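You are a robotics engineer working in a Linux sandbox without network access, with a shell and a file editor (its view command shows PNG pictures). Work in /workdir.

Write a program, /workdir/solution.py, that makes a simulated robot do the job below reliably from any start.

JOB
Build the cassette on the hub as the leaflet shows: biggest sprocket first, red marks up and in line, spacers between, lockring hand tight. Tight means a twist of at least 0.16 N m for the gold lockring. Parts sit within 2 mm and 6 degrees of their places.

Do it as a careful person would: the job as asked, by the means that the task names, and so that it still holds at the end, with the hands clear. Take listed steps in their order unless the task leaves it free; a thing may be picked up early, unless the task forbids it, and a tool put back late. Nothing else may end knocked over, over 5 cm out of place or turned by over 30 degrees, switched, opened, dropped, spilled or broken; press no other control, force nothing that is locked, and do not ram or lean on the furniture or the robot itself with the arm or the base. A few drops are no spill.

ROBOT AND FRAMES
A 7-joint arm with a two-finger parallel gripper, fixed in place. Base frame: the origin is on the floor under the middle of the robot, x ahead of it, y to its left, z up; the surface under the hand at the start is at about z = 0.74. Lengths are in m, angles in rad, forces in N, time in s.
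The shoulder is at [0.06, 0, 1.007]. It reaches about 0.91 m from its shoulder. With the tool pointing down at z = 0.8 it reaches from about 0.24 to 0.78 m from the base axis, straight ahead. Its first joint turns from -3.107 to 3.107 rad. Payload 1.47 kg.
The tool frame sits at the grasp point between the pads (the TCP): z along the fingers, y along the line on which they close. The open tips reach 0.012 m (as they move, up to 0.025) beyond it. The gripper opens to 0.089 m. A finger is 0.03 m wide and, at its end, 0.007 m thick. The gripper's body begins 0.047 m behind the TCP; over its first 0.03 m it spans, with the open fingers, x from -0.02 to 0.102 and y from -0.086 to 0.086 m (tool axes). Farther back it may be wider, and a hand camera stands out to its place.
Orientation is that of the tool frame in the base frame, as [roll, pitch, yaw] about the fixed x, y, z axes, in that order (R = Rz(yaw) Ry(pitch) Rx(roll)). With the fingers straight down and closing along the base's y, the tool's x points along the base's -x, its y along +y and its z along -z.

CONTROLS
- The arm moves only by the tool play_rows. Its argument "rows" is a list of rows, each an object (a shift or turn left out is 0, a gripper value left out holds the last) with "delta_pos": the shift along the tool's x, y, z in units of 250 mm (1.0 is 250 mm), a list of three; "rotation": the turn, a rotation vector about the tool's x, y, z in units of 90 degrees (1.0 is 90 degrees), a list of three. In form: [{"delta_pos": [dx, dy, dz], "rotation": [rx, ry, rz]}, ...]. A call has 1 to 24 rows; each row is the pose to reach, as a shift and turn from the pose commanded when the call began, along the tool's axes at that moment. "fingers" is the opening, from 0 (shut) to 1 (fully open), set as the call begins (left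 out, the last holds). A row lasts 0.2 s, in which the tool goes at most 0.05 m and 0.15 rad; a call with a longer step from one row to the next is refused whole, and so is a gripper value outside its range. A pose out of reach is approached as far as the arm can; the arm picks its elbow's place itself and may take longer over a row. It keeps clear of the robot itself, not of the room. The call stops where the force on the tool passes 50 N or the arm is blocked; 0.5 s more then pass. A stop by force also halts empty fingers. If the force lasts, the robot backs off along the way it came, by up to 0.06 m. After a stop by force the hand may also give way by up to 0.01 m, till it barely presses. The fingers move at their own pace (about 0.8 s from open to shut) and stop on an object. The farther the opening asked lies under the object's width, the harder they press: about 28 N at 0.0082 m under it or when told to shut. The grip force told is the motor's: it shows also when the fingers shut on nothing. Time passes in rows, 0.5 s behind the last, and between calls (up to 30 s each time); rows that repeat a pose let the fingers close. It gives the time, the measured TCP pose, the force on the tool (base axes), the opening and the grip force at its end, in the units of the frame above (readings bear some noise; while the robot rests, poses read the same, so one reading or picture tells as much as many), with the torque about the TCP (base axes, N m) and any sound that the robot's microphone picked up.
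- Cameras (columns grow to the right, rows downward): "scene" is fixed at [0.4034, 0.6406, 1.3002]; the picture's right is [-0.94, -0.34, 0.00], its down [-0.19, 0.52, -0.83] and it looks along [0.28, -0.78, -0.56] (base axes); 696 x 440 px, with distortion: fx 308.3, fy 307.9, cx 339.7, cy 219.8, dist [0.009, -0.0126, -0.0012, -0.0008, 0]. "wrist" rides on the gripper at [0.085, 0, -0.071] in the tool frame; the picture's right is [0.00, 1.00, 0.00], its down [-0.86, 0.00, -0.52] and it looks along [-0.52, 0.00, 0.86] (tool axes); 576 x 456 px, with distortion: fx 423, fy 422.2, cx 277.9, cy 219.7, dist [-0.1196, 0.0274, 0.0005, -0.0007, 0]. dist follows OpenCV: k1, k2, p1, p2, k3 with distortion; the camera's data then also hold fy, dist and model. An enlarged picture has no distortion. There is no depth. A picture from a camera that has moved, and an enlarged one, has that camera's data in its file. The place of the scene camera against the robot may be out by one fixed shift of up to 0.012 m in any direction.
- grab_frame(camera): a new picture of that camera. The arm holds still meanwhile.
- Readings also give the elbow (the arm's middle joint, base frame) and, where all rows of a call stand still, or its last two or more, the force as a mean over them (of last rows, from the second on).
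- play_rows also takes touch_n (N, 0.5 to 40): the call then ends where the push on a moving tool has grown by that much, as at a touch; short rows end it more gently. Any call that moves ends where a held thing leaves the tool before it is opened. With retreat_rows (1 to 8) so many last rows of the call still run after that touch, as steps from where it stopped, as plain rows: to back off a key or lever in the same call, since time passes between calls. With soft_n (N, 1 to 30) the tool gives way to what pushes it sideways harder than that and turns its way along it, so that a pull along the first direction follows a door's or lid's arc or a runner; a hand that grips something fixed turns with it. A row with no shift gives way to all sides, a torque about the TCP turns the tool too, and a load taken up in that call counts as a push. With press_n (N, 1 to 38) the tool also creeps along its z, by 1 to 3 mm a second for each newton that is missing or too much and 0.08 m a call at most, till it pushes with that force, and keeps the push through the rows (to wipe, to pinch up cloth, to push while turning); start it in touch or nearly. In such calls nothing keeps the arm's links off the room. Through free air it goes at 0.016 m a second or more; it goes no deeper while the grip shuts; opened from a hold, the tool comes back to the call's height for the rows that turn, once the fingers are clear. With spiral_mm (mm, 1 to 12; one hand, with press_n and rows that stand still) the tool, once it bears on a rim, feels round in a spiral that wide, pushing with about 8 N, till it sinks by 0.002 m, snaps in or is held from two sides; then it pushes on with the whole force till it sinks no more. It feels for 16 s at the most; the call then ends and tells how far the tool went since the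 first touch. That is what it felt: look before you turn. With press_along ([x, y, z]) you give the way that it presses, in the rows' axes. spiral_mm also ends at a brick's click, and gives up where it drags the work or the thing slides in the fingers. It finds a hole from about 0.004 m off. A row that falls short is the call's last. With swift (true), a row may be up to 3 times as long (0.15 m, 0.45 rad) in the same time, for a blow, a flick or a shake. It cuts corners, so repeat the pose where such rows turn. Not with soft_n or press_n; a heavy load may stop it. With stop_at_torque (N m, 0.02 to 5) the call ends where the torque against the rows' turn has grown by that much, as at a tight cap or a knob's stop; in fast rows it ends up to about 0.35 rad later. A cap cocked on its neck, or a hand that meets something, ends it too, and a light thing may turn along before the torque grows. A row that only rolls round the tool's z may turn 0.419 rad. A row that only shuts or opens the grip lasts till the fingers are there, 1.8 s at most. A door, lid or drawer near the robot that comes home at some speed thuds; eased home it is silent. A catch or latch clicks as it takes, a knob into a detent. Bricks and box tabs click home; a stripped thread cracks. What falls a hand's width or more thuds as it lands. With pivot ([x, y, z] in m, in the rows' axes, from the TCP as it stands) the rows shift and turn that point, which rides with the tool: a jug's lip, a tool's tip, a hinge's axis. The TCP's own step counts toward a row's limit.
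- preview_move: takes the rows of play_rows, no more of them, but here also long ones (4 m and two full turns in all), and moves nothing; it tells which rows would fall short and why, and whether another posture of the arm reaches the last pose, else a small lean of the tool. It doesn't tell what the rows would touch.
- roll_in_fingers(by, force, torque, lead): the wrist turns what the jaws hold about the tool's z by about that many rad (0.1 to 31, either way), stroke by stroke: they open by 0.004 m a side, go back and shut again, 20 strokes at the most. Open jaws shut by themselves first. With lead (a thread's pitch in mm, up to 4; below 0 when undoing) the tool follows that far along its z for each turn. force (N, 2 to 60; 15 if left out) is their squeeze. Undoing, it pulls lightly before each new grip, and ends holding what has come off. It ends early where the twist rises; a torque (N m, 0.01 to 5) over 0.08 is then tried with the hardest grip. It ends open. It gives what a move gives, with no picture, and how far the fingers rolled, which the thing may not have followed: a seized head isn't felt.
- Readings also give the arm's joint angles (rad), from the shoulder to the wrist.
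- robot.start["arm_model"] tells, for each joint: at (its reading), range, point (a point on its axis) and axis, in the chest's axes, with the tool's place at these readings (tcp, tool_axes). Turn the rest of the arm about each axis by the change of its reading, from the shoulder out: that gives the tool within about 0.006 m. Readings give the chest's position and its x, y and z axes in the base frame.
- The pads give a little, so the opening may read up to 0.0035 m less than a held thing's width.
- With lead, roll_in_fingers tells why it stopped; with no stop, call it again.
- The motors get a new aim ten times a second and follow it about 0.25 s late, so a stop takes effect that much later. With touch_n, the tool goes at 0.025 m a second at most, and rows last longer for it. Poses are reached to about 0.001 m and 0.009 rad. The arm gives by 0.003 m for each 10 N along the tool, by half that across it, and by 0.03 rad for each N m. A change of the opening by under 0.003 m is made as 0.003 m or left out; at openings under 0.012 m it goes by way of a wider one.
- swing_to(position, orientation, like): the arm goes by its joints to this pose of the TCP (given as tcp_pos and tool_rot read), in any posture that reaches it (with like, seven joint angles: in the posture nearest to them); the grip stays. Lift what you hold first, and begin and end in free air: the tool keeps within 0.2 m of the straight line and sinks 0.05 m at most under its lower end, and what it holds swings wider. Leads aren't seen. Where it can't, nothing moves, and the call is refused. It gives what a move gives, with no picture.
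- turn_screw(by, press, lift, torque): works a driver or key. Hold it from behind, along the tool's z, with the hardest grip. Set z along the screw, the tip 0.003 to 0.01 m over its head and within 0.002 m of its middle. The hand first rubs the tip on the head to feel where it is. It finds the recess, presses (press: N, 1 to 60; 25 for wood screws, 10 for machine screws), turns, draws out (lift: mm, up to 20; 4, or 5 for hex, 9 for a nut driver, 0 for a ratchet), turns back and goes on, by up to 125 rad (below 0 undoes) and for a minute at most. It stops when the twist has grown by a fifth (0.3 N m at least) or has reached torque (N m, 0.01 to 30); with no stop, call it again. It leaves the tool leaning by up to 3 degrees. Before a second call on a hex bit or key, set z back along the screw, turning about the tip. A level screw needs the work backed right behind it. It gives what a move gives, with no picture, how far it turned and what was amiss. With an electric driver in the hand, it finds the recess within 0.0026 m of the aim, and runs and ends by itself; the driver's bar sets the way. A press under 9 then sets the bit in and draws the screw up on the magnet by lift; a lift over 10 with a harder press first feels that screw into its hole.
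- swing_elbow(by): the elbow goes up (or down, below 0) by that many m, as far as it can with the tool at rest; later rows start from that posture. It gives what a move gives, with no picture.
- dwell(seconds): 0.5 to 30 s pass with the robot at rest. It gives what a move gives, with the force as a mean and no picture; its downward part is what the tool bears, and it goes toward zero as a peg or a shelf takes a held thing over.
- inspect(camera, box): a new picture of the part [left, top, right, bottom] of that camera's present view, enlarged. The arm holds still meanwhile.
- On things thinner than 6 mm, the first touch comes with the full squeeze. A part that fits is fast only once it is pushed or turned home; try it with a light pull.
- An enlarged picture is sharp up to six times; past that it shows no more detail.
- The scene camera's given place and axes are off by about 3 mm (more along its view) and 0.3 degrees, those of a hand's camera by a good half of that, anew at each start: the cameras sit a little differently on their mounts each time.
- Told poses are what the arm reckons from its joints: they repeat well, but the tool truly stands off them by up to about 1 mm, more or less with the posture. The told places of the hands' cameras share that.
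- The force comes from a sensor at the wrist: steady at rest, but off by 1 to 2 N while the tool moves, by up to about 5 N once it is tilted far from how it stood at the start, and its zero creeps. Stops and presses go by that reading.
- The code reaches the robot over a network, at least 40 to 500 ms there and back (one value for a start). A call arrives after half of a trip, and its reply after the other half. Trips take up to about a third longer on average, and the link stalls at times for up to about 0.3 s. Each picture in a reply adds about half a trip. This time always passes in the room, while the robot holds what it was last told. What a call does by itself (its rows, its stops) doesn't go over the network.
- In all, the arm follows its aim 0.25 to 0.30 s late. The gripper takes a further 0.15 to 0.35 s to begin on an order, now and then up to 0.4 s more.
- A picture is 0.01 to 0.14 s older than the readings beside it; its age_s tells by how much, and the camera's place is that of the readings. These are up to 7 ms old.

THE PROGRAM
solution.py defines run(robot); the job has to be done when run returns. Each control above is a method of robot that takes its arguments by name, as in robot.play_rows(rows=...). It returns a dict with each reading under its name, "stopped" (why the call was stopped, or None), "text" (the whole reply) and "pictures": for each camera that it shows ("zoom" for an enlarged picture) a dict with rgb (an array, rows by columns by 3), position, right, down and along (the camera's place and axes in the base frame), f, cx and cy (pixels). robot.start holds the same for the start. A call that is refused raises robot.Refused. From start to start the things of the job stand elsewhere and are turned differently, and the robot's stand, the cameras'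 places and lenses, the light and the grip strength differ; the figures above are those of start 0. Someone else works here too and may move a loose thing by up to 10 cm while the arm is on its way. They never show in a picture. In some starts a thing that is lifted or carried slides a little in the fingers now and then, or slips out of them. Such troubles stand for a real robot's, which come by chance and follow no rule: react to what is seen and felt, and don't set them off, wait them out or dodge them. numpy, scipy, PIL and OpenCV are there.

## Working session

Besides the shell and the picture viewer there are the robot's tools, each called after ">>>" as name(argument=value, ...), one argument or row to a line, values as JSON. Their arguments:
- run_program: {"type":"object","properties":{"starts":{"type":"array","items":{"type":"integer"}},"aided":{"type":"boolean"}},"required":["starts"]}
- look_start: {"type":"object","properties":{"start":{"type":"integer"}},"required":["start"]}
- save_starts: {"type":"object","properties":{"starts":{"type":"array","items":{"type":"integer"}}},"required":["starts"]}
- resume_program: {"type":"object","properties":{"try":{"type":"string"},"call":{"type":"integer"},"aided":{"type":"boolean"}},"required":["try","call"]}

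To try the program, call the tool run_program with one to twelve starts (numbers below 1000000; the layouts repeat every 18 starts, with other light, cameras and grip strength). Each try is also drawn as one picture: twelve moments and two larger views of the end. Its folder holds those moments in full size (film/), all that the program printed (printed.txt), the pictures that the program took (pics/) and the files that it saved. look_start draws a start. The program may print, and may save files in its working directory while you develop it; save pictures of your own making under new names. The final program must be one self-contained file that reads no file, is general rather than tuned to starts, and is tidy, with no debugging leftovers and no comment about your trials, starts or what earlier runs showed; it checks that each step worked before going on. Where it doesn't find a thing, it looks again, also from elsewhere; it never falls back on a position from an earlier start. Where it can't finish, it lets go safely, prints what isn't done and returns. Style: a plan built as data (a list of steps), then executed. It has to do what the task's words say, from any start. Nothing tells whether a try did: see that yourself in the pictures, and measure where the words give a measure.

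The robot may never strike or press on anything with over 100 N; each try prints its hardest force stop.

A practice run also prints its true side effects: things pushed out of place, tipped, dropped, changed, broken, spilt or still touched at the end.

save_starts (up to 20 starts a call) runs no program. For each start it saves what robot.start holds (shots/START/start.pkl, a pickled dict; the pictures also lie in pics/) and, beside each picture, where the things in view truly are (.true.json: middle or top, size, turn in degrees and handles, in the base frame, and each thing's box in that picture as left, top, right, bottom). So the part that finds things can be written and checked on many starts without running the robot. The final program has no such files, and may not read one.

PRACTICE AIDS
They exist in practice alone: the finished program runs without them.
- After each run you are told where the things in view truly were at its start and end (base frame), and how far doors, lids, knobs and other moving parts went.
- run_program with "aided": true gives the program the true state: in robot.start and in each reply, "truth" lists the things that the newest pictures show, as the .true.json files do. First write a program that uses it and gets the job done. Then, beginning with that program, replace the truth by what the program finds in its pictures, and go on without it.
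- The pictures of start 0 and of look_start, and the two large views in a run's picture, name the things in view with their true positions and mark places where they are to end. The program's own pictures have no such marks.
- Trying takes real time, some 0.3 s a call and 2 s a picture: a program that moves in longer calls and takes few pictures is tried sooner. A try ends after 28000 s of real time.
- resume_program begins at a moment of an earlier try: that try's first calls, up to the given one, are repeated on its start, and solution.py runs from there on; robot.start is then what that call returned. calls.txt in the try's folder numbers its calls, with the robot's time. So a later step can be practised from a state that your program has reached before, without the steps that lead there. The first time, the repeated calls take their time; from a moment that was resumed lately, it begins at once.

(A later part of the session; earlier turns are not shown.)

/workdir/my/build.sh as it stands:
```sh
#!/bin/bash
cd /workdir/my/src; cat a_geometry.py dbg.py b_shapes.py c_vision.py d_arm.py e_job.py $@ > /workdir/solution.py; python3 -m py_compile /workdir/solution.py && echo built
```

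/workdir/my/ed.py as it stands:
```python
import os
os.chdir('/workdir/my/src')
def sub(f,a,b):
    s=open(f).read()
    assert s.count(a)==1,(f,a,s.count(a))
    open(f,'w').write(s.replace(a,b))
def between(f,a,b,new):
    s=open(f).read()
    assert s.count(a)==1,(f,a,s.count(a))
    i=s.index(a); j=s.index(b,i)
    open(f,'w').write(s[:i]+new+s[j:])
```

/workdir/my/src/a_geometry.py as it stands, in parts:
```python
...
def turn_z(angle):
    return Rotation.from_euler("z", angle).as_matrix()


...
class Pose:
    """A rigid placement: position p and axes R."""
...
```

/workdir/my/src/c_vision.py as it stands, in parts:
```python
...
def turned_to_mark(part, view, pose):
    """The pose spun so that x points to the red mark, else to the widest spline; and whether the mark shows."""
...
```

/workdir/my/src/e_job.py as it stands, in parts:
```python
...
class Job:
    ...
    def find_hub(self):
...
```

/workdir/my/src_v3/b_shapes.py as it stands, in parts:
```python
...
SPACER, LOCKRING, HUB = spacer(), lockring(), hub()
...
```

```bash
cd /workdir/my; head -c 29000 src/e_job.py
```

```text
# ---------------------------------------------------------------- the job

class Bench:
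    """What has been seen where, and the search for what hasn't."""

    def __init__(self, arm):
        self.arm = arm
        self.seen = {part: [] for part in (HUB, *SPROCKETS, SPACER, LOCKRING)}     # (score, pose) of each sighting
        self.pegs = []      # places of the pegs that the parts wait on
        self.rows = 0.0     # direction of the rows of spacers
        self.side = 0.0     # direction between the last two views from above

    def places(self, *parts):
        return [pose.p for part in parts for _, pose in self.seen[part]]

    def enter(self, part, score, pose):
        """Keeps the best sighting of each place."""
        if all(level_distance(pose.p, other.p) > 15 * MM or score > rival for rival, other in self.seen[part]):
            self.forget(part, pose)
            self.seen[part].append((score, pose))

    def forget(self, part, pose):
        self.seen[part] = [entry for entry in self.seen[part] if level_distance(pose.p, entry[1].p) > 15 * MM]

    def search(self, wanted):
        """Surveys the bench anew until it has seen the wanted number of each part; returns the pictures."""
        arm, pictures = self.arm, []
        self.seen.update({part: [] for part in wanted})
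        arm.rise()
        spots = [(np.radians(angle), 0.43) for angle in range(-75, 106, 30)]
        spots += [(np.radians(angle), 0.68) for angle in range(-70, 91, 20)]
        while spots and any(len(self.seen[part]) < count for part, count in wanted.items()):
            known = self.places(*self.seen)
            focus = np.mean(known, axis=0) if known else arm.aim.p
            spot = min(spots, key=lambda s: level_distance(viewpoint(*s).p, focus))
            spots.remove(spot)
            if not arm.swing(viewpoint(*spot)):
                log('swing refused', spot)  # DBG
                continue
            pictures.append(arm.picture())
            view = View(pictures[-1], arm.mount, arm.balance)
            edges = EdgeMap(view, Pose(view.middle_at(BENCH_HEIGHT)).at_height(0.0), 0.32)
            for part in wanted:
                for score, pose in edges.detect(part, part.waits_at):
                    self.enter(part, score, turned_to_mark(part, view, pose)[0])
            log('survey', np.degrees(spot[0]), spot[1], [len(v) for v in self.seen.values()])  # DBG
        return pictures

    def look_down(self, spot):
        """Views straight down from either side of a spot; the sides change from look to look."""
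        self.side += 1.1
        cameras = [Pose(spot + way * turn_z(self.side)[:, 0]).at_height(HUB.waits_at + 0.19).p for way in (-0.04, 0.04)]
        return [self.arm.look() for camera in cameras if self.arm.swing(overhead(camera))]

    def look_for(self, part, last_place, hub):
        """Finds a stray part, lying any way: near where it was last, else from ever farther pegs."""
        stations, others = sorted([hub.p, *self.pegs], key=lambda spot: level_distance(spot, last_place)), self.places(part)
        self.arm.rise()
        self.arm.set_opening(0.09)
        while stations:
            station, views = stations[0], self.look_down(stations[0])
            stations = [spot for spot in stations if level_distance(spot, station) > 0.14]
            log('  looking at', station * 1000, self.arm.reply['clock'])  # DBG
            middle = Pose(last_place if level_distance(station, last_place) < 0.1 else station).at_height(BOARD_HEIGHT)
            tiles = [Pose(spot) for spot in (middle.p, *middle.apply(ring_points(0.115, count=6)))]
            regions = [(Pose(hub.p), 0.03, range(-24, 17, 4), 0.9)] if level_distance(station, hub.p) < 0.1 else []
            regions += [(tiles[0], 0.07, range(-40, 57, 6), 0.9)]
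            regions += [(tile, 0.07, range(-12, 31, 6), 0.1) for tile in tiles[1:]]
            regions += [(tile, 0.07, range(-40, 57, 8), 0.9) for tile in tiles[1:]]
            for centre, radius, rises, steepest in regions if views else []:
                place = locate(views, part, centre, radius, rises, steepest=steepest, lenience=0.08, others=others)
                if place is not None:
                    return place
        raise Setback(f"the {part.name} wasn't found")

    def take_stock(self, parts):
        """Notes where these parts wait, and their pegs; returns the pictures taken."""
        pictures = self.search(Counter(parts))
        for part, entries in self.seen.items(): log('  stock', part.name, [(round(s, 2), (p.p[:2] * 1000).round(), round(np.degrees(p.yaw))) for s, p in entries])  # DBG
        self.pegs += self.places(*SPROCKETS, SPACER)
        steps = np.array([complex(*(a - b)[:2]) for a, b in combinations(self.places(SPACER), 2)])
        steps = steps[(abs(steps) > 50 * MM) & (abs(steps) < 78 * MM)]
        if len(steps):
            self.rows = np.angle(np.sum((steps / abs(steps)) ** 4)) / 4
        return pictures


@dataclass
class Load:
    """A part in the hand."""

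    part: Part
    held: Pose          # its pose in the tool frame
    yaw: float          # its yaw on the hub
    face_up: bool = False
    tries: int = 0


class Job:
    def __init__(self, robot):
        self.arm = Arm(robot)
        self.bench = Bench(self.arm)
        self.hub = None
        self.drift = np.zeros(3)    # from where the hub shows from aside to where it shows from right above
        self.stack = []         # (part, height of its top over the hub's rim)
        self.load = None
        self.short_steps = 0    # how many more short steps the lockring is to be turned by
        self.lost_at = None     # where the part of the present step was last known to be
        self.home = None        # where it waited
        self.misses = []        # headings at which it couldn't be picked up

    # ---- finding

    def survey(self):
        arm = self.arm
        arm.set_opening(0.09)
        first = arm.picture()
        arm.mount, arm.balance = calibrate_mount([first])[0], colour_balance(first)
        pictures = self.bench.take_stock([HUB, *STACKING_ORDER])
        arm.mount, share = calibrate_mount([first] + pictures[:5])
        log('mount', arm.mount.offset_from(NOMINAL_MOUNT) * 1000, share)  # DBG

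    def find_hub(self):
        arm = self.arm
        if not self.bench.seen[HUB]:
            self.bench.search({HUB: 3})
        arm.rise()
        for _, guess in sorted(self.bench.seen[HUB], key=lambda entry: -entry[0]):
            for side in (0.0, 2.1, -2.1):
                if not arm.swing(overhead(guess.p + 0.055 * guess.spun(side).R[:, 0] + 0.19 * UP)):
                    continue
                view = arm.look()
                found = EdgeMap(view, Pose(guess.p), 0.07).detect(HUB)
                log('hub candidates', [(s, fmt(p)) for s, p in found])  # DBG
                if not found:
                    break
                pose, _ = turned_to_mark(HUB, view, found[0][1])
                pose, _ = measure([view], HUB, pose, shifts=along_sight(view, guess.p, (-4, 0, 4)))
                marked, clear = turned_to_mark(HUB, view, pose)
                pose = measure_hub(view, marked, lenience=0.15)
                log('hub', fmt(marked), clear, 'r', level_distance(marked.p, SHOULDER))  # DBG
                if clear and pose is not None:
                    self.hub = pose
                    return
        self.bench.seen[HUB] = []
        raise Setback("the hub wasn't found")

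    def see_hub(self, view):
        """Measures the hub anew, as the arm's readings differ a little from posture to posture."""
        pose = measure_hub(view, self.hub)
        if pose is None:
            self.back_off()
            self.find_hub()
            raise Setback("the hub had to be found again")
        self.hub = pose

    def see_load(self, view):
        """Measures how the part sits in the hand."""
        load = self.load
        pose = locate([view], load.part, view.tool @ load.held, 15 * MM, rises=(-3, 0, 3, 6))
        if pose is None:
            raise Setback(f"the {load.part.name} doesn't show in the hand")
        load.held = view.tool.inverse() @ pose
        load.face_up = load.face_up or turned_to_mark(load.part, view, pose)[1]

    def whereabouts(self, part, stray):
        """Where the part was seen; it is looked for if it has gone missing."""
        sightings = self.bench.seen[part]
        if stray:
            return self.bench.look_for(part, self.hub.p if self.lost_at is None else self.lost_at, self.hub)
        if part is SPACER:
            return min((pose for _, pose in sightings), key=lambda pose: level_distance(pose.p, self.hub.p))
        return max(sightings, key=lambda entry: entry[0])[1]

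    # ---- picking up

    def obstacles(self, place):
        """The hub, the pegs and the parts on them, other than what stands at this place, as upright posts."""
        x, y, rim = self.hub.p
        posts = [(x, y, rim + 12 * MM, 9 * MM), (x, y, rim, 21 * MM), (x, y, rim - FLANGE_DEPTH, FLANGE_RADIUS)]
        posts += [(x, y, rim + top, part.width / 2) for part, top in self.stack]
        posts += [(*spot, part.width / 2) for part in (*SPROCKETS, LOCKRING) for spot in self.bench.places(part)]
        for x, y, z in self.bench.pegs:
            posts += [(x, y, z + 8 * MM, 17 * MM), (x, y, z, 22 * MM)]
        return np.array([post for post in posts if level_distance(np.array(post), place) > 12 * MM])

    def choose_grip(self, part, place, stray, present=None):
        """The tool pose that takes the part, and the part's yaw on the hub.

        The hand is in reach at both places, clear of the rest and, if its present pose is given, near to that.
        """
        hand, posts = hand_points(part.width + 11 * MM), self.obstacles(place.p)
        headings = turns = np.radians(np.arange(0, 360, 10))
        if part.teeth:
            headings = place.yaw + np.arange(2 * part.teeth) * np.pi / part.teeth
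        elif part is SPACER and any(np.linalg.norm(place.p - peg) < 8 * MM for peg in self.bench.pegs):
            headings = self.bench.rows + np.arange(4) * np.pi / 2       # only so do the jaws miss the ribs that it rests on

        def cost_at_hub(tool):
            wrist = wrist_angle(tool.p, tool.heading) + (0.0 if tool.lean > 0.1 else np.pi / 2)
            return min(strain(tool), 20) + 0.5 * abs(wrist) + 30 * max(-tool.lean - 0.1, tool.lean - 0.6, 0)

        options = []
        for lean in [*LEANS, *STEEP_LEANS] if stray else LEANS:
            easiest = min(turns, key=lambda heading: cost_at_hub(part.grip(self.hub.raised(0.03), heading, lean)))
            for heading in headings:
                tool = part.grip(place, heading, lean)
                yaw = self.hub.yaw if part.teeth else place.yaw + easiest - heading
                at_hub = Pose(self.hub.p + 0.03 * UP, turn_z(yaw)) @ place.inverse() @ tool
                gap = clearance(tool.apply(hand), posts)
                cost = (strain(tool.at_height(TRAVEL_HEIGHT)) + cost_at_hub(at_hub)
                        + lean * (8 + 1000 * abs(part.contact(place, heading))) + 2000 * part.slant(place, heading)
                        + 0.2 * abs(wrist_angle(tool.p, heading) - wrist_angle(at_hub.p, at_hub.heading))
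                        + 3000 * max(8 * MM - gap, 0) + 100 * max(20 * MM - gap, 0)
                        + sum(10 * np.cos(heading - miss) ** 8 for miss in self.misses))
                if present is not None:
                    cost += 3 * np.linalg.norm(tool.offset_from(present)[3:])
                options.append((cost, tool, yaw, at_hub, gap))
        best = min(options, key=lambda option: option[0])
        log('  grip: cost %.1f wrists %.0f %.0f lean %.0f gap %.1f hublean %.0f slant %.1f' % (best[0], np.degrees(wrist_angle(place.p, best[1].heading)), np.degrees(wrist_angle(self.hub.p, best[3].heading)), np.degrees(best[1].lean), best[4] * 1000, np.degrees(best[3].lean), 1000 * part.slant(place, best[1].heading)))  # DBG
        return best[1:3]

    def approach(self, part, stray):
        """Brings the open hand over the part and measures where it lies."""
        arm, guess = self.arm, self.whereabouts(part, stray)
        self.bench.forget(part, guess)
        self.lost_at = guess.p
        arm.set_opening(part.width + 11 * MM)
        above = self.choose_grip(part, guess, stray)[0].raised(max(SPROCKETS[0].waits_at - guess.p[2], 0.0) + 0.028)
        if stray:
            arm.travel(above.at_height(max(above.p[2], TRAVEL_HEIGHT)))
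            arm.move(above, step=0.005, settle=2, touch_n=4)
            show(arm, 'above')  # DBG
            return locate([arm.look()], part, guess, 12 * MM, steepest=0.1, lenience=0.0) or guess
        arm.travel(above)
        show(arm, 'above')  # DBG
        place = locate([arm.look()], part, guess, 25 * MM, tilt_leeway=0.01)
        self.home = place if place is not None and place.tilt < 0.1 else guess
        if place is None:
            self.bench.take_stock(STACKING_ORDER[len(self.stack):])
            self.bench.forget(part, guess)
            self.lost_at = None if self.bench.seen[part] else guess.p
            raise Setback(f"the {part.name} isn't where it was")
        return place

    def pick_up(self, part):
        """Takes the part by its rim and lifts it."""
        arm, stray = self.arm, self.lost_at is not None or not self.bench.seen[part]
        place = self.approach(part, stray)
        grip, yaw = self.choose_grip(part, place, stray, arm.aim)
        self.misses.append(grip.heading)
        over = grip.at_height(arm.aim.p[2])
        arm.move(over, grip.at_height(max(grip.p[2] + 0.012, over.p[2] - 0.016)), step=0.015, settle=2)
        empty = arm.force[2]
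        arm.move(grip, step=0.003, touch_n=3)
        show(arm, 'down %.1f' % ((arm.tool.p[2] - grip.p[2]) * 1000))  # DBG
        if arm.tool.p[2] - grip.p[2] > part.bite:
            raise Setback(f"the fingers met something above the {part.name}")
        shallow = arm.tool.p[2] - grip.p[2] > 1.5 * MM or part.lies_flat(place)
        arm.set_opening(part.width - (GENTLE_SQUEEZE if shallow else FULL_SQUEEZE))
        show(arm, 'grip')  # DBG
        self.load = Load(part, arm.tool.inverse() @ place, yaw)
        self.check_load()
        arm.move(grip.raised(0.012), step=0.004, settle=3)
        log('  weight %.2f of %.2f' % (empty - arm.force[2], part.weight))  # DBG
        if empty - arm.force[2] > part.weight + 1.0:
            arm.move(grip, step=0.003)
            self.load = None
            raise Setback(f"something else comes up with the {part.name}")
        self.misses = []
        under_stack = (part.width + SPROCKETS[0].width) / 2 + 4 * MM - level_distance(place.p, self.hub.p)
        if under_stack > 0 and place.p[2] < self.hub.p[2] - 2 * FLANGE_DEPTH:
            outward = unit((place.p - self.hub.p) * [1, 1, 0])
            arm.move(Pose(arm.aim.p + under_stack * outward + 0.02 * UP, arm.aim.R), step=0.005)

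    def holds_load(self):
        arm = self.arm
        return self.load is not None and arm.squeeze > 4 and abs(arm.opening - self.load.part.width) < 3 * MM

    def check_load(self):
        if not self.holds_load():
            show(self.arm, 'LOST')  # DBG
            raise Setback(f"the {self.load.part.name} isn't in the hand")

    # ---- stacking

    def on_axis(self, height, shift=(0.0, 0.0), turn=0.0):
        """The tool pose that holds the load level on the hub's axis, its top this high over the rim."""
        return Pose(self.hub.p + self.drift + [*shift, height], turn_z(self.load.yaw + turn)) @ self.load.held.inverse()

    def load_height(self):
        return (self.arm.tool @ self.load.held).p[2] - self.hub.p[2]

    def sighting_pose(self, tool, ray):
        """The tool shifted aside, so that the camera sees the hub along this ray."""
        camera = tool.apply(CAMERA_PLACE)
        spot = camera + ray * (self.hub.p[2] - camera[2]) / ray[2]
        return Pose(tool.p + self.hub.p - spot, tool.R)

    def held_awkwardly(self):
        """Whether the load is barely held, or so askew that the hand can't well bring it onto the hub."""
        tool, load = self.on_axis(0.03), self.load
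        log('  awkward? strain %.1f lean %.0f roll %.0f overhang %.1f' % (strain(tool), np.degrees(tool.lean), np.degrees(tool.R[2, 1]), 1000 * load.part.overhang(load.held)))  # DBG
        return (strain(tool) > 15 or not -0.2 < tool.lean < 0.6 or abs(tool.R[2, 1]) > 0.2
                or load.part.overhang(load.held) < 2.4 * MM)

    def line_up(self):
        """Carries the load to the hub and holds it just over the rim, with the red marks in line."""
        arm, load = self.arm, self.load
        entry = THREAD_START if load.part is LOCKRING else load.part.thickness
        above = self.on_axis(entry + 26 * MM)
        arm.travel(self.sighting_pose(above, above.R @ PAST_THE_LOAD))
        show(arm, 'sight')  # DBG
        self.check_load()
        view = arm.look()
        self.see_hub(view)
        self.see_load(view)
        if load.part.teeth:
            load.yaw = self.hub.yaw
        if strain(self.on_axis(0.03)) > strain(above) + 15:
            raise Setback(f"the {load.part.name} has turned in the fingers")
        arm.move(self.on_axis(entry + 26 * MM), self.on_axis(entry + 15 * MM), step=0.02, settle=2)
        show(arm, 'over')  # DBG
        self.check_load()
        view = arm.look()
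        self.see_load(view)
        drift = None if load.part is LOCKRING else hub_drift(view, self.hub, view.tool @ load.held)
        self.drift = self.drift if drift is None else drift
        arrived = arm.park(self.on_axis(entry + 3 * MM), step=0.006)
        show(arm, 'hover')  # DBG
        log('  off axis', ((arm.tool @ load.held).p - self.hub.p - self.drift) * 1000)  # DBG
        self.check_load()
        if not arrived:
            raise Setback(f"the {load.part.name} couldn't be brought over the hub")

    def wiggle(self, force, sway, turn):
        """Presses the load down while circling it a little and turning it to and fro."""
        arm = self.arm
        height = (arm.aim @ self.load.held).p[2] - self.hub.p[2]
        on_rim = self.load_height() > self.load.part.thickness - 1.2 * MM
        middle = -(arm.tool.p - arm.aim.p)[:2] * on_rim
        phases = np.linspace(0, 2 * np.pi, 13)[1:]
        poses = [self.on_axis(height, middle + sway * np.array([np.cos(phase), np.sin(phase)]), turn * np.sin(2 * phase))
                 for phase in phases]
        arm.play(poses + [self.on_axis(height)] * 2, press_n=force, press_along=(-UP @ arm.aim.R).tolist())

    def check_for_slide(self):
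        load, known = self.load, self.load.held
        self.see_load(self.arm.look())
        if np.linalg.norm(load.held.p - known.p) > 1.8 * MM:
            raise Setback(f"the {load.part.name} has slid in the fingers")
        load.held = known

    def push_home(self, seat):
        """Slides the load down the hub, till it or the finger tips rest on the stack."""
        arm, part = self.arm, self.load.part
        sprockets = [top for other, top in self.stack if other.teeth]
        goal = max(seat, sprockets[-1] + part.overhang(self.load.held)) if sprockets else seat
        arm.move(self.on_axis(goal - 3 * MM), step=0.002, touch_n=5)
        efforts = list(WIGGLES)
        while True:
            show(arm, f'insert {self.load_height() * 1000:.1f} goal {goal * 1000:.1f} seat {seat * 1000:.1f}')  # DBG
            self.check_load()
            before = self.load_height()
            if before < goal + 1.2 * MM:
                return
            if part is SPACER and before < 0.0 and len(efforts) < len(WIGGLES):
                return
            if not efforts:
                raise Setback(f"the {part.name} doesn't go down the hub")
            if len(efforts) == len(WIGGLES) - 1 and before > 0.0:
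                self.check_for_slide()
            log('   wiggle', efforts[0])  # DBG
            self.wiggle(*efforts[0])
            if self.load_height() > before - 1.5 * MM:
                efforts.pop(0)

    def release(self):
        """Eases the push and lets go."""
        arm, part = self.arm, self.load.part
        arm.move(arm.aim.at_height(max(arm.aim.p[2], arm.tool.p[2])))
        self.lost_at, self.load = (arm.tool @ self.load.held).p, None
        arm.set_opening(part.width + 7 * MM)

    def is_seated(self, part, seat):
        """Looks whether the part is on the hub's splines. It may hang a little: the next part takes it down."""
        arm = self.arm
        above = arm.aim.at_height(self.hub.p[2] + 0.05)
        arm.move(above, self.sighting_pose(above, turn_z(above.heading) @ [0.3, 0.0, -1.0]), step=0.015, settle=2)
        arm.catch_up()
        view = arm.look()
        hub = measure_hub(view, self.hub) or self.hub
        guess, highest = hub.raised(max(seat, 0.0)), np.clip(-1 * MM, seat + 1.3 * MM, seat + 4.5 * MM)
        if part.teeth:
            guess, share = measure_on_hub(view, part, hub, seat)
            log('  seat: %.2f over, share %.2f' % ((guess.p[2] - hub.p[2] - seat) * 1000, share), guess.offset_from(hub)[[0, 1, 5]] * 1000)  # DBG
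            if share > 0.45 and guess.p[2] - hub.p[2] < highest:
                return True
        elif part is SPACER:
            highest = 0.3 * MM
            if rim_is_covered(view, hub):
                return False
        place = locate([view], part, guess, 12 * MM, lenience=0.0 if part is SPACER else 0.12)
        if place is None:
            return part is SPACER and spacer_shows(view, hub, seat)
        log('  lies at', (place.p - hub.p) * 1000, 'seat %.1f' % (seat * 1000))  # DBG
        return place.p[2] - hub.p[2] < highest and level_distance(place.p, hub.p) < 2 * MM

    def turn_over(self):
        """Turns the load face up: rests it on the hub's rim, takes it again with the hand level and rolls the wrist."""
        arm, part = self.arm, self.load.part
        crosswise = min((-0.35, 0.35), key=lambda turn: strain(self.on_axis(0.03, turn=turn)))      # spline on spline
        arm.park(self.on_axis(part.thickness + 3 * MM, turn=crosswise))
        arm.move(self.on_axis(part.thickness - 2 * MM, turn=crosswise), step=0.002, touch_n=2)
        place = arm.tool @ self.load.held
        show(arm, 'on rim %.1f' % (self.load_height() * 1000))  # DBG
        self.release()
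        self.back_off()
        heading = min((heading_for(place.p, wrist) for wrist in (-0.9, 0.9)),
                      key=lambda h: min(level_distance(place.p + 0.15 * turn_z(h)[:, 0], peg) for peg in self.bench.pegs))
        heading += wrap(2 * part.teeth * (place.yaw - heading)) / (2 * part.teeth)
        before, after = pointing_down(heading, 1.52), pointing_down(heading + np.pi, -1.26)
        room = part.thickness - max([top for other, top in self.stack if other.teeth], default=-FLANGE_DEPTH)
        spot = [np.clip(room - 17 * MM, -11 * MM, 8 * MM), 0.0, tip_reach(part.width) - 10 * MM]

        def holding(axes, height):
            return Pose(place.p + height * UP - axes @ spot, axes)

        try:
            arrived = arm.travel(holding(before, 0.035))
            show(arm, 'level'); log(arm.joints)  # DBG
            place = locate([arm.look()], part, place, 6 * MM, steepest=0.1) or place
            if not (arrived and arm.park(holding(before, 0.035)) and arm.move(holding(before, 0.0), step=0.003, touch_n=4)):
                raise Setback(f"the level hand doesn't get round the {part.name}")
            arm.set_opening(part.width - FULL_SQUEEZE)
            self.load = Load(part, arm.tool.inverse() @ place, self.hub.yaw)
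            show(arm, 'level grip')  # DBG
            self.check_load()
            halfway = before @ turn_z(-np.copysign(np.pi / 2, arm.joints[6]))
            arm.move(holding(before, 0.09), holding(halfway, 0.09), holding(after, 0.09), step=0.015)
            show(arm, 'rolled'); log(arm.joints)  # DBG
            if arm.park(holding(after, 0.045)):
                arm.move(holding(after, 0.003), step=0.003, touch_n=4)
            show(arm, 'lowered %.1f' % (self.load_height() * 1000)); arm.look()  # DBG
            self.release()
        finally:
            self.back_off()
            arm.rise()

    def put_on(self, part):
        if part is LOCKRING:
            seat = THREAD_START
        else:
            seat = (self.stack[-1][1] if self.stack else -FLANGE_DEPTH) + part.thickness
        fell_on_hub = self.load is None and self.lost_at is not None and level_distance(self.arm.aim.p, self.hub.p) < 0.025
        if not (fell_on_hub and self.is_seated(part, seat)):
            if self.load is None:
                self.pick_up(part)
            self.load.tries += 1
            if self.home is not None and (self.load.tries > 3 or self.held_awkwardly()):
                self.put_back()
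                raise Setback(f"the {part.name} has to be gripped afresh")
            self.line_up()
            if not self.load.face_up:
                self.turn_over()
                raise Setback(f"the {part.name} lay face down")
            self.push_home(seat)
            self.release()
            if not self.is_seated(part, seat):
                raise Setback(f"the {part.name} isn't seated on the hub")
        self.stack.append((part, seat))
        self.lost_at = self.home = None

    # ---- screwing

    def ring_grip(self, height, wrist, lean):
        """The tool pose that holds the lockring on the hub, its top this high over the rim."""
        grip = LOCKRING.grip(Pose(self.hub.p + self.drift).raised(height), heading_for(self.hub.p, wrist), lean)
        return grip.raised(LOCKRING.bite - TURNING_BITE)

    def choose_stroke(self):
        """The hand's lean and how far the wrist can then turn to either side of straight ahead."""
        def sweep(lean):
            angles = np.arange(0.3, 2.35, 0.05)
            easy = [strain(self.ring_grip(THREAD_START, angle, lean)) == 0 for angle in angles]
            return angles[max(np.cumprod(easy).sum() - 1, 0)]

        lean = max(LEANS, key=lambda lean: sweep(lean) - lean)
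        return lean, sweep(lean)

    def stroke(self, height, lean, sweep):
        """Grips the lockring, turns it clockwise through one sweep and lets go; returns the twist it held last.

        Once it resists, it is turned in short steps, with the twist read at rest after each.
        """
        arm, wrist = self.arm, -sweep
        idle = arm.twist_about(self.hub.p)
        arm.set_opening(LOCKRING.width - FULL_SQUEEZE)
        show(arm, 'regrip')  # DBG
        while True:
            if abs(arm.opening - LOCKRING.width) > 2 * MM:
                self.short_steps = 5
                raise Setback("the fingers aren't on the lockring")
            if wrist > sweep - 0.05 or self.short_steps and arm.twist_about(self.hub.p) - idle > HAND_TIGHT + 0.04:
                break
            end = min(wrist + (0.1 if self.short_steps else 3.0), sweep)
            angles = np.linspace(wrist, end, int((end - wrist) / 0.14) + 2)[1:]
            poses = [self.ring_grip(height - 0.3 * MM - THREAD_LEAD * (angle + sweep), angle, lean) for angle in angles]
            free = arm.follow(poses, settle=2, stop_at_torque=2 * HAND_TIGHT if self.short_steps else SNUG)
            free = free and arm.twist_about(self.hub.p) - idle < 0.7 * SNUG
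            self.short_steps = max(self.short_steps - 1, 0) if free else 5
            self.turned += wrist_angle(self.hub.p, arm.aim.heading) - wrist  # DBG
            wrist = max(wrist_angle(self.hub.p, arm.aim.heading), wrist + 0.02)
            show(arm, f'turned {self.turned:.2f} twist {arm.twist_about(self.hub.p) - idle:.2f}')  # DBG
        held = arm.twist_about(self.hub.p)
        arm.set_opening(LOCKRING.width + 8 * MM)
        log('  held %.2f' % (held - arm.twist_about(self.hub.p)))  # DBG
        return held - arm.twist_about(self.hub.p)

    def tighten(self):
        """Screws the lockring down stroke by stroke, watching it sink, until it holds a firm twist."""
        arm = self.arm
        lean, sweep = self.choose_stroke()
        log('  stroke', np.degrees(lean), sweep); self.turned = 0  # DBG
        ring = self.hub.raised(self.stack[-1][1])
        arm.set_opening(LOCKRING.width + 8 * MM)
        arm.travel(self.ring_grip(THREAD_START + 0.015, -sweep, lean))
        for _ in range(int(1.6 * (THREAD_START - THREAD_END) / THREAD_LEAD / (2 * sweep))):
            ring = locate([arm.look()], LOCKRING, Pose(ring.p), 6 * MM, rises=(-6, -3, 0, 3), tilt_leeway=0.005)
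            if ring is None:
                raise Setback("the lockring doesn't show on the hub")
            height = max(ring.p[2] - self.hub.p[2], THREAD_END)
            log('  ring at %.2f' % ((ring.p[2] - self.hub.p[2]) * 1000))  # DBG
            self.stack[-1] = (LOCKRING, height)
            arm.park(self.ring_grip(height, -sweep, lean), step=0.005)
            if self.stroke(height, lean, sweep) > HAND_TIGHT:
                if height > THREAD_EN
```

```bash
cd /workdir/my; tail -c +29001 src/e_job.py
```

```text
D + 2 * sweep * THREAD_LEAD + 1.5 * MM:
                    raise Setback("the lockring binds before it is home")
                return
            arm.catch_up()
            angles = np.linspace(wrist_angle(self.hub.p, arm.aim.heading), -sweep, int(sweep / 0.07) + 2)
            arm.follow([self.ring_grip(height, angle, lean) for angle in angles], settle=1)
        raise Setback("the lockring doesn't get tight")

    # ---- ending a step

    def back_off(self):
        """Lifts the hand clear, after opening it a little unless it carries a part."""
        arm = self.arm
        if self.load is not None and not self.holds_load():
            self.lost_at, self.load = (arm.tool @ self.load.held).p, None
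        elif self.load is None:
            arm.move(arm.aim.at_height(max(arm.aim.p[2], arm.tool.p[2])))
            arm.set_opening(arm.opening + 8 * MM)
        arm.move(arm.aim.at_height(max(arm.aim.p[2], TRAVEL_HEIGHT + 0.02)), step=0.01, settle=1)
        arm.catch_up()

    def withdraw(self):
        self.arm.rise()

    def give_up(self):
        self.back_off()
        if self.load is not None:
            self.put_back()
        self.withdraw()

    def put_back(self):
        """Sets the load down level where it waited, and lifts the hand clear."""
        arm, load = self.arm, self.load
        home = self.home.p if self.home is not None else self.lost_at
        hand, posts = hand_points(load.part.width + 7 * MM), self.obstacles(home)

        def over_home(yaw, height):
            return Pose(home + height * UP, turn_z(yaw)) @ load.held.inverse()

        def cost(yaw):
            tool = over_home(yaw, 0.0)
            return (strain(tool.at_height(TRAVEL_HEIGHT)) + 1000 * max(12 * MM - clearance(tool.apply(hand), posts), 0)
                    + 0.5 * abs(wrist_angle(tool.p, tool.heading)))

        yaw = min(np.radians(np.arange(0, 360, 5)), key=cost)
        if load.part is SPACER:
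            yaw = min(yaw + self.bench.rows - over_home(yaw, 0.0).heading + np.arange(4) * np.pi / 2, key=cost)
        log('  put back: cost %.1f lean %.0f' % (cost(yaw), np.degrees(over_home(yaw, 0).lean)))  # DBG
        arm.travel(over_home(yaw, 0.03))
        self.check_load()
        view = arm.look()
        seen = locate([view], load.part, view.tool @ load.held, 15 * MM, rises=(-3, 0, 3, 6), lenience=0.0)
        load.held = load.held if seen is None else view.tool.inverse() @ seen
        if not arm.park(over_home(yaw, 0.013), step=0.006):
            raise Setback(f"the {load.part.name} couldn't be brought back")
        arm.move(over_home(yaw, -1 * MM), step=0.002, touch_n=2)
        show(arm, 'back %.1f' % (((arm.tool @ load.held).p[2] - home[2]) * 1000))  # DBG
        self.release()
        self.bench.enter(load.part, 1.0, Pose(home, turn_z(yaw)))
        self.lost_at = None
        self.back_off()


@dataclass
class Step:
    title: str
    action: object
    arguments: tuple = ()


def make_plan():
    plan = [Step("look over the bench", Job.survey), Step("find the hub", Job.find_hub)]
    for index, part in enumerate(STACKING_ORDER):
        name = f"spacer {index // 2 + 1}" if part is SPACER else f"the {part.name}"
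        plan.append(Step(f"put on {name}", Job.put_on, (part,)))
    return plan + [Step("screw the lockring tight", Job.tighten), Step("take the hand away", Job.withdraw)]


def carry_out(job, step):
    """Tries a step until it has worked; returns whether it did."""
    deadline = job.arm.clock + PATIENCE
    for attempt in range(ATTEMPTS):
        if job.arm.clock > deadline:
            break
        try:
            if attempt:
                job.back_off()
            step.action(job, *step.arguments)
            return True
        except (Setback, job.arm.robot.Refused) as trouble:
            print(f"Trying to {step.title}: {trouble}")
            log('TROUBLE', trouble)  # DBG
    return False


def run(robot):
    job, plan = Job(robot), make_plan()
    for index, step in enumerate(plan):
        log('=====', step.title)  # DBG
        if not carry_out(job, step):
            carry_out(job, Step("let go", Job.give_up))
            print("Not done: " + "; ".join(step.title for step in plan[index:]))
            return
    print("The cassette is built and its lockring is tight.")
```

```bash
cd /workdir/my; cat src/x7.py; cat lg.sh sm.sh dl.sh; ls /workdir; ls /workdir/tries 2>/dev/null | tail -15
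```

```text
def run(robot):
    job = Job(robot); plan = make_plan()
    job.arm.move(job.arm.aim.raised(0.1), settle=2)
    job.arm.set_opening(0.09)
    first = job.arm.picture()
    job.arm.mount, job.arm.balance = NOMINAL_MOUNT.nudged(np.array([-0.85, -1.21, 1.73, 3.17, 0.49, -0.58]) / 1000), colour_balance(first)
    job.bench.take_stock([HUB, SPROCKETS[7], SPROCKETS[8], SPACER, SPACER, LOCKRING])
    job.bench.pegs += [np.array([x, y, z]) for x, y, z in [[0.272, 0.419, 0.777], [0.477, 0.173, 0.771], [0.35, 0.336, 0.777], [0.421, 0.263, 0.777], [0.35, 0.5, 0.777], [0.522, 0.219, 0.771], [0.414, 0.422, 0.777], [0.567, 0.173, 0.771], [0.481, 0.346, 0.777], [0.613, 0.128, 0.771], [0.422, 0.561, 0.777], [0.567, 0.264, 0.771], [0.612, 0.219, 0.771]]]
    job.find_hub()
    top = -FLANGE_DEPTH
    for part in STACKING_ORDER[:12]:
        top += part.thickness; job.stack.append((part, top))
    job.lost_at, job.home = np.array([0.6543, 0.314, 0.89]), Pose([0.4222, 0.5606, 0.7775])
    for step in plan[14:15]:
        log('=====', step.title); log('TROUBLE')
        print(carry_out(job, step))
#!/bin/bash
# usage: lg.sh run from-pattern lines
grep -v "mean force" /workdir/runs/$1/log.txt | grep -A$3 -m1 -- "$2" | sed -e 's/ T \[[^]]*\]//' -e 's/; the commanded pose now.*//' -e "s/the force on the tool changed by as much as was asked/touch/" | grep -v "note: \[.stopped in row" | cut -c1-${4:-200}
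#!/bin/bash
# compact per-part summary of a run's log
python3 - "$@" <<'PY'
import re,sys
for run in sys.argv[1:]:
    print('##',run); out=''
    for l in open(f'/workdir/runs/{run}/log.txt'):
        if l.startswith('====='):
            if out: print(out)
            out=l[6:].strip().replace('put on the ','').replace('put on ','').replace('-tooth sprocket','T')[:9]+':'
        elif l.startswith('  grip: cost'): g=re.search(r'wrists (\S+) (\S+) lean (\S+) gap (\S+)',l); G=f' w{g[1]}/{g[2]} L{g[3]}'
        elif l.startswith('  weight'): out+=G+' wt'+l.split()[1]
        elif l.startswith('   locate'):
            t=[float(x) for x in re.search(r'tilt \[([^\]]*)\]',l)[1].split()]; s=float(re.search(r'share (\S+)',l)[1])
            if s>0.55 and max(map(abs,t))>3: out+=' TILT%.0f'%max(map(abs,t))
        elif l.startswith('   hub'):
            s=float(re.search(r'share (\S+)',l)[1])
            if s<0.6: out+=' HUB%.2f'%s
        elif l.startswith('   drift'):
            d=[float(x) for x in re.search(r'side \[([^\]]*)\]',l)[1].split()]; out+=' d%.1f,%.1f'%(d[0],d[1])+('' if float(l.split()[-1])>0.42 else '?')
        elif l.startswith('  insert'):
            w=l.split(); out+=(' g'+w[3]+' >' if not out.endswith('|') and '>' not in out.split('!')[-1] else '')+' '+w[1]
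        elif l.startswith('  seat:'): out+=' S'+l.split()[1]+'/'+l.split()[4]
        elif l.startswith('  lies at'): out+=' lies'+re.sub(r'\s+',' ',l[9:].split(']')[0])+']'
        elif l.startswith('   blue'): out+=' blue'+l.split()[1].strip('[]')
        elif l.startswith('TROUBLE'): out+=' !'+l[8:].strip()+'!'
        elif l.startswith('  stroke'): out+=l.strip()[:22]
        elif l.startswith('  ring at'): out+=' %.1f'%float(l.split()[2])
        elif l.startswith('   unwinding'): out+=' UNWIND'
        elif l.startswith('   not arrived'): out+=' NA'
        elif l.startswith('  held') and float(l.split()[1])>0.1: out+=' held'+l.split()[1]
        elif l.startswith('  turned') and abs(float(l.split()[3]))>0.1: out+=' (%s:%s)'%(l.split()[1],l.split()[3])
    print(out)
PY
#!/bin/bash
# recovery log: dl.sh run
awk '/^=====/{h=$0; on=0} /INJECTED|SLIPPED|TROUBLE/{if(!on)print h; on=1} on' /workdir/runs/$1/log.txt | grep -v "mean force\|note:\|^   hub\|^   drift\|^  sight\|^  over\|^  hover\|off axis\|wiggle\|rim blue 0.00\|   blue\|^survey\|\]$.*sprocket \[" | sed -e 's/ err \[[^]]*\]//; s/ T \[[^]]*\]//; s/ q \[[^]]*\]//; s/ shift \[[^]]*\]//; s/-tooth sprocket/T/; s/  */ /g' | cut -c1-${2:-130}
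__pycache__
my
pics
runs
shots
solution.py
start0
```

```bash
cd /workdir/runs; ls | tail -12; cat 040_start107/log.txt | cut -c1-250 | head -40; grep -m5 "^hub \|^   hub" 038_start107/log.txt; ls 040_start107/pics
```

```text
037_start16
037_start17
038_start100
038_start101
038_start102
038_start103
038_start105
038_start106
038_start107
038_start111
039_start10
040_start107
   note: ['out of reach, approached as far as the arm can: row 3 (row 3: the arm is stretched; short by 0.012 m and 0.0 rad)']
   not arrived [ -0.5   -1.   -10.3    3.33  -2.99   2.  ] None
   note: ['mean force: [0.12, 0.23, -0.02]']
survey 29.999999999999996 0.68 [1, 0, 0, 0, 0, 0, 0, 0, 0, 1, 0, 1]
survey 10.0 0.68 [1, 0, 0, 0, 0, 0, 0, 0, 0, 1, 2, 1]
survey 14.999999999999998 0.43 [1, 0, 0, 0, 0, 0, 0, 0, 0, 1, 2, 1]
survey 45.0 0.43 [1, 0, 0, 0, 0, 0, 0, 0, 1, 1, 2, 1]
  stock hub [(0.5, array([666., 327.]), -120)]
  stock 21-tooth sprocket []
  stock 19-tooth sprocket []
  stock 17-tooth sprocket []
  stock 16-tooth sprocket []
  stock 15-tooth sprocket []
  stock 14-tooth sprocket []
  stock 13-tooth sprocket []
  stock 12-tooth sprocket [(0.79, array([483., 487.]), -165)]
  stock 11-tooth sprocket [(0.73, array([544., 416.]), -151)]
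  stock spacer [(0.93, array([521., 127.]), 0), (0.92, array([566.,  82.]), 0)]
  stock lockring [(0.92, array([657., 173.]), 0)]
hub candidates []
hub candidates [(0.7692922353744507, '[666.5  327.56 857.  ] yaw -136.0 tilt [0. 0.]')]
   hub [665.83 326.71 860.5 ] yaw -134.9 tilt [0. 0.] share 0.75 moved [-0.07 -0.06  0.34]
hub [665.89 326.77 860.16] yaw -135.0 tilt [0. 0.] True r 0.6883938371447959
   hub [666.44 326.6  859.44] yaw -134.8 tilt [ 0.02 -0.01] share 0.72 moved [ 0.62 -0.11 -1.05]
   hub [666.29 326.63 859.75] yaw -134.8 tilt [0.01 0.  ] share 0.73 moved [-0.15  0.03  0.3 ]
288_wrist.json
288_wrist.png
290_wrist.json
290_wrist.png
292_wrist.json
292_wrist.png
294_wrist.json
294_wrist.png
296_wrist.json
296_wrist.png
299_wrist.json
299_wrist.png
```

View /workdir/runs/040_start107/pics/299_wrist.png

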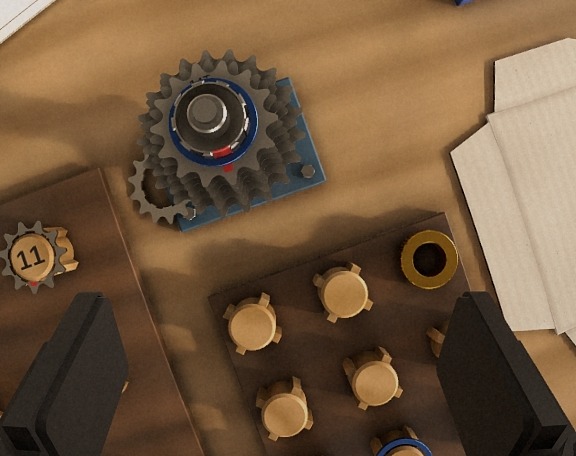

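```bash
cd /workdir/my; python3 - <<'E'
from ed import *
import ed; print(open('ed.py').read())
E
```

```text
Traceback (most recent call last):
  File "<stdin>", line 2, in <module>
FileNotFoundError: [Errno 2] No such file or directory: 'ed.py'
```

```bash
cd /workdir/my; cat ed.py; python3 - <<'E'
from ed import *
sub('e_job.py', '''                if not found:
                    break
                pose, _ = turned_to_mark(HUB, view, found[0][1])
''', '''                if not found and self.hub is None:
                    break
                pose, _ = turned_to_mark(HUB, view, found[0][1] if found else self.hub)
''')
E
./build.sh x7.py
```

```text
import os
os.chdir('/workdir/my/src')
def sub(f,a,b):
    s=open(f).read()
    assert s.count(a)==1,(f,a,s.count(a))
    open(f,'w').write(s.replace(a,b))
def between(f,a,b,new):
    s=open(f).read()
    assert s.count(a)==1,(f,a,s.count(a))
    i=s.index(a); j=s.index(b,i)
    open(f,'w').write(s[:i]+new+s[j:])
built
```

>>> resume_program(
  try="038_start107",
  call=244,
)

```text
start 107: the program crashed; ended at 495 s after 13 calls; force stops 0; side effects: none; picture: runs/041_start107/film.png
truly, at the start (base frame, m): twenty-one tooth sprocket middle [0.272, 0.419, 0.777], turned -62.0 degrees; blue spacer middle [0.477, 0.173, 0.771], turned -45.0 degrees; nineteen tooth sprocket middle [0.35, 0.336, 0.777], turned -59.0 degrees; blue spacer middle [0.522, 0.128, 0.771], turned -45.0 degrees; seventeen tooth sprocket middle [0.421, 0.263, 0.777], turned -23.0 degrees; blue spacer middle [0.568, 0.083, 0.771], turned -45.0 degrees; sixteen tooth sprocket middle [0.35, 0.5, 0.777], turned -74.0 degrees; blue spacer middle [0.522, 0.219, 0.771], turned -45.0 degrees; fifteen tooth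 sprocket middle [0.414, 0.422, 0.777], turned -38.0 degrees; blue spacer middle [0.567, 0.173, 0.771], turned -45.0 degrees; fourteen tooth sprocket middle [0.481, 0.346, 0.777], turned -29.0 degrees; blue spacer middle [0.613, 0.128, 0.771], turned -45.0 degrees; thirteen tooth sprocket middle [0.422, 0.561, 0.777], turned -67.0 degrees; blue spacer middle [0.567, 0.264, 0.771], turned -45.0 degrees; twelve tooth sprocket middle [0.484, 0.487, 0.777], turned -76.0 degrees; blue spacer middle [0.612, 0.219, 0.771], turned -45.0 degrees
truly, at the end (base frame, m): twenty-one tooth sprocket middle [0.666, 0.327, 0.825], turned -45.0 degrees; blue spacer middle [0.667, 0.326, 0.848], turned -62.0 degrees; nineteen tooth sprocket middle [0.666, 0.327, 0.829], turned -44.0 degrees; blue spacer middle [0.522, 0.128, 0.771], turned -45.0 degrees; seventeen tooth sprocket middle [0.666, 0.327, 0.833], turned -44.0 degrees; blue spacer middle [0.568, 0.083, 0.771], turned -45.0 degrees; sixteen tooth sprocket middle [0.666, 0.327, 0.837], turned -45.0 degrees; fifteen tooth sprocket middle [0.666, 0.327, 0.842], turned -45.0 degrees; fourteen tooth sprocket middle [0.666, 0.327, 0.846], turned -46.0 degrees; thirteen tooth sprocket middle [0.625, 0.364, 0.749], turned 128.0 degrees; twelve tooth sprocket middle [0.484, 0.487, 0.777], turned -76.0 degrees; eleven tooth sprocket middle [0.545, 0.415, 0.777], turned -61.0 degrees; gold lockring middle [0.658, 0.174, 0.756], turned -45.0 degrees; spacer board middle [0.567, 0.174, 0.757], turned -45.0 degrees; white parts box lid flap middle [0.699, 0.124, 0.741], turned to 0.0 degrees (shut 90.0, open 0.0); sprocket board middle [0.415, 0.415, 0.76], turned -45.0 degrees
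truly, parts that move: white parts box lid flap turns from 90 (shut) to 0 (open) degrees: 0 at the start, 0 to 0 on the way, 0 at the end; white parts box left lid wing turns from 90 (shut) to 0 (open) degrees: 0 at the start, 0 to 0 on the way, 0 at the end
Traceback (most recent call last):
  File "solution.py", line 1500, in run
    job.find_hub()
    ~~~~~~~~~~~~^^
  File "solution.py", line 995, in find_hub
    raise Setback("the hub wasn't found")
<run_path>.Setback: the hub wasn't found
```

```bash
cd /workdir/my; python3 - <<'E'
from ed import *
sub('x7.py', '''    job.find_hub()
''', '''    job.hub = Pose([0.66625, 0.32663, 0.85973], turn_z(np.radians(-135)))
    job.find_hub()
''')
E
./build.sh x7.py
```

```text
built
```

>>> resume_program(
  try="038_start107",
  call=244,
)

```text
start 107: the program ran to its end; ended at 805 s after 129 calls; force stops 0; side effects: none; picture: runs/042_start107/film.png
truly, at the start (base frame, m): twenty-one tooth sprocket middle [0.272, 0.419, 0.777], turned -62.0 degrees; blue spacer middle [0.477, 0.173, 0.771], turned -45.0 degrees; nineteen tooth sprocket middle [0.35, 0.336, 0.777], turned -59.0 degrees; blue spacer middle [0.522, 0.128, 0.771], turned -45.0 degrees; seventeen tooth sprocket middle [0.421, 0.263, 0.777], turned -23.0 degrees; blue spacer middle [0.568, 0.083, 0.771], turned -45.0 degrees; sixteen tooth sprocket middle [0.35, 0.5, 0.777], turned -74.0 degrees; blue spacer middle [0.522, 0.219, 0.771], turned -45.0 degrees; fifteen tooth sprocket middle [0.414, 0.422, 0.777], turned -38.0 degrees; blue spacer middle [0.567, 0.173, 0.771], turned -45.0 degrees; fourteen tooth sprocket middle [0.481, 0.346, 0.777], turned -29.0 degrees; blue spacer middle [0.613, 0.128, 0.771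], turned -45.0 degrees; thirteen tooth sprocket middle [0.422, 0.561, 0.777], turned -67.0 degrees; blue spacer middle [0.567, 0.264, 0.771], turned -45.0 degrees; twelve tooth sprocket middle [0.484, 0.487, 0.777], turned -76.0 degrees; blue spacer middle [0.612, 0.219, 0.771], turned -45.0 degrees
truly, at the end (base frame, m): twenty-one tooth sprocket middle [0.666, 0.327, 0.825], turned -44.0 degrees; nineteen tooth sprocket middle [0.666, 0.327, 0.829], turned -44.0 degrees; blue spacer middle [0.522, 0.128, 0.771], turned -45.0 degrees; seventeen tooth sprocket middle [0.666, 0.327, 0.833], turned -44.0 degrees; blue spacer middle [0.568, 0.083, 0.771], turned -45.0 degrees; sixteen tooth sprocket middle [0.666, 0.327, 0.837], turned -46.0 degrees; fifteen tooth sprocket middle [0.666, 0.327, 0.842], turned -45.0 degrees; fourteen tooth sprocket middle [0.666, 0.327, 0.846], turned -45.0 degrees; thirteen tooth sprocket middle [0.666, 0.327, 0.85], turned -45.0 degrees; twelve tooth sprocket middle [0.484, 0.487, 0.777], turned -76.0 degrees; eleven tooth sprocket middle [0.545, 0.415, 0.777], turned -61.0 degrees; gold lockring middle [0.658, 0.174, 0.756], turned -45.0 degrees; spacer board middle [0.567, 0.174, 0.757], turned -45.0 degrees; white parts box lid flap middle [0.699, 0.124, 0.741], turned to 0.0 degrees (shut 90.0, open 0.0); white parts box right lid wing middle [0.831, 0.14, 0.741], turned to 0.0 degrees (shut 90.0, open 0.0); white parts box lid middle [0.759, 0.064, 0.741], turned to -0.0 degrees (shut 90.0, open 0.0)
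truly, parts that move: white parts box lid flap turns from 90 (shut) to 0 (open) degrees: 0 at the start, 0 to 0 on the way, 0 at the end; white parts box left lid wing turns from 90 (shut) to 0 (open) degrees: 0 at the start, 0 to 0 on the way, 0 at the end; white parts box right lid wing turns from 90 (shut) to 0 (open) degrees: 0 at the start, 0 to 0 on the way, 0 at the end; white parts box lid turns from 90 (shut) to 0 (open) degrees: -0 at the start, -0 to -0 on the way, -0 at the end
Trying to put on the 13-tooth sprocket: it slipped out of the fingers
Trying to put on the 13-tooth sprocket: the 13-tooth sprocket has to be gripped afresh
Trying to put on the 13-tooth sprocket: the 13-tooth sprocket lay face down
True
```

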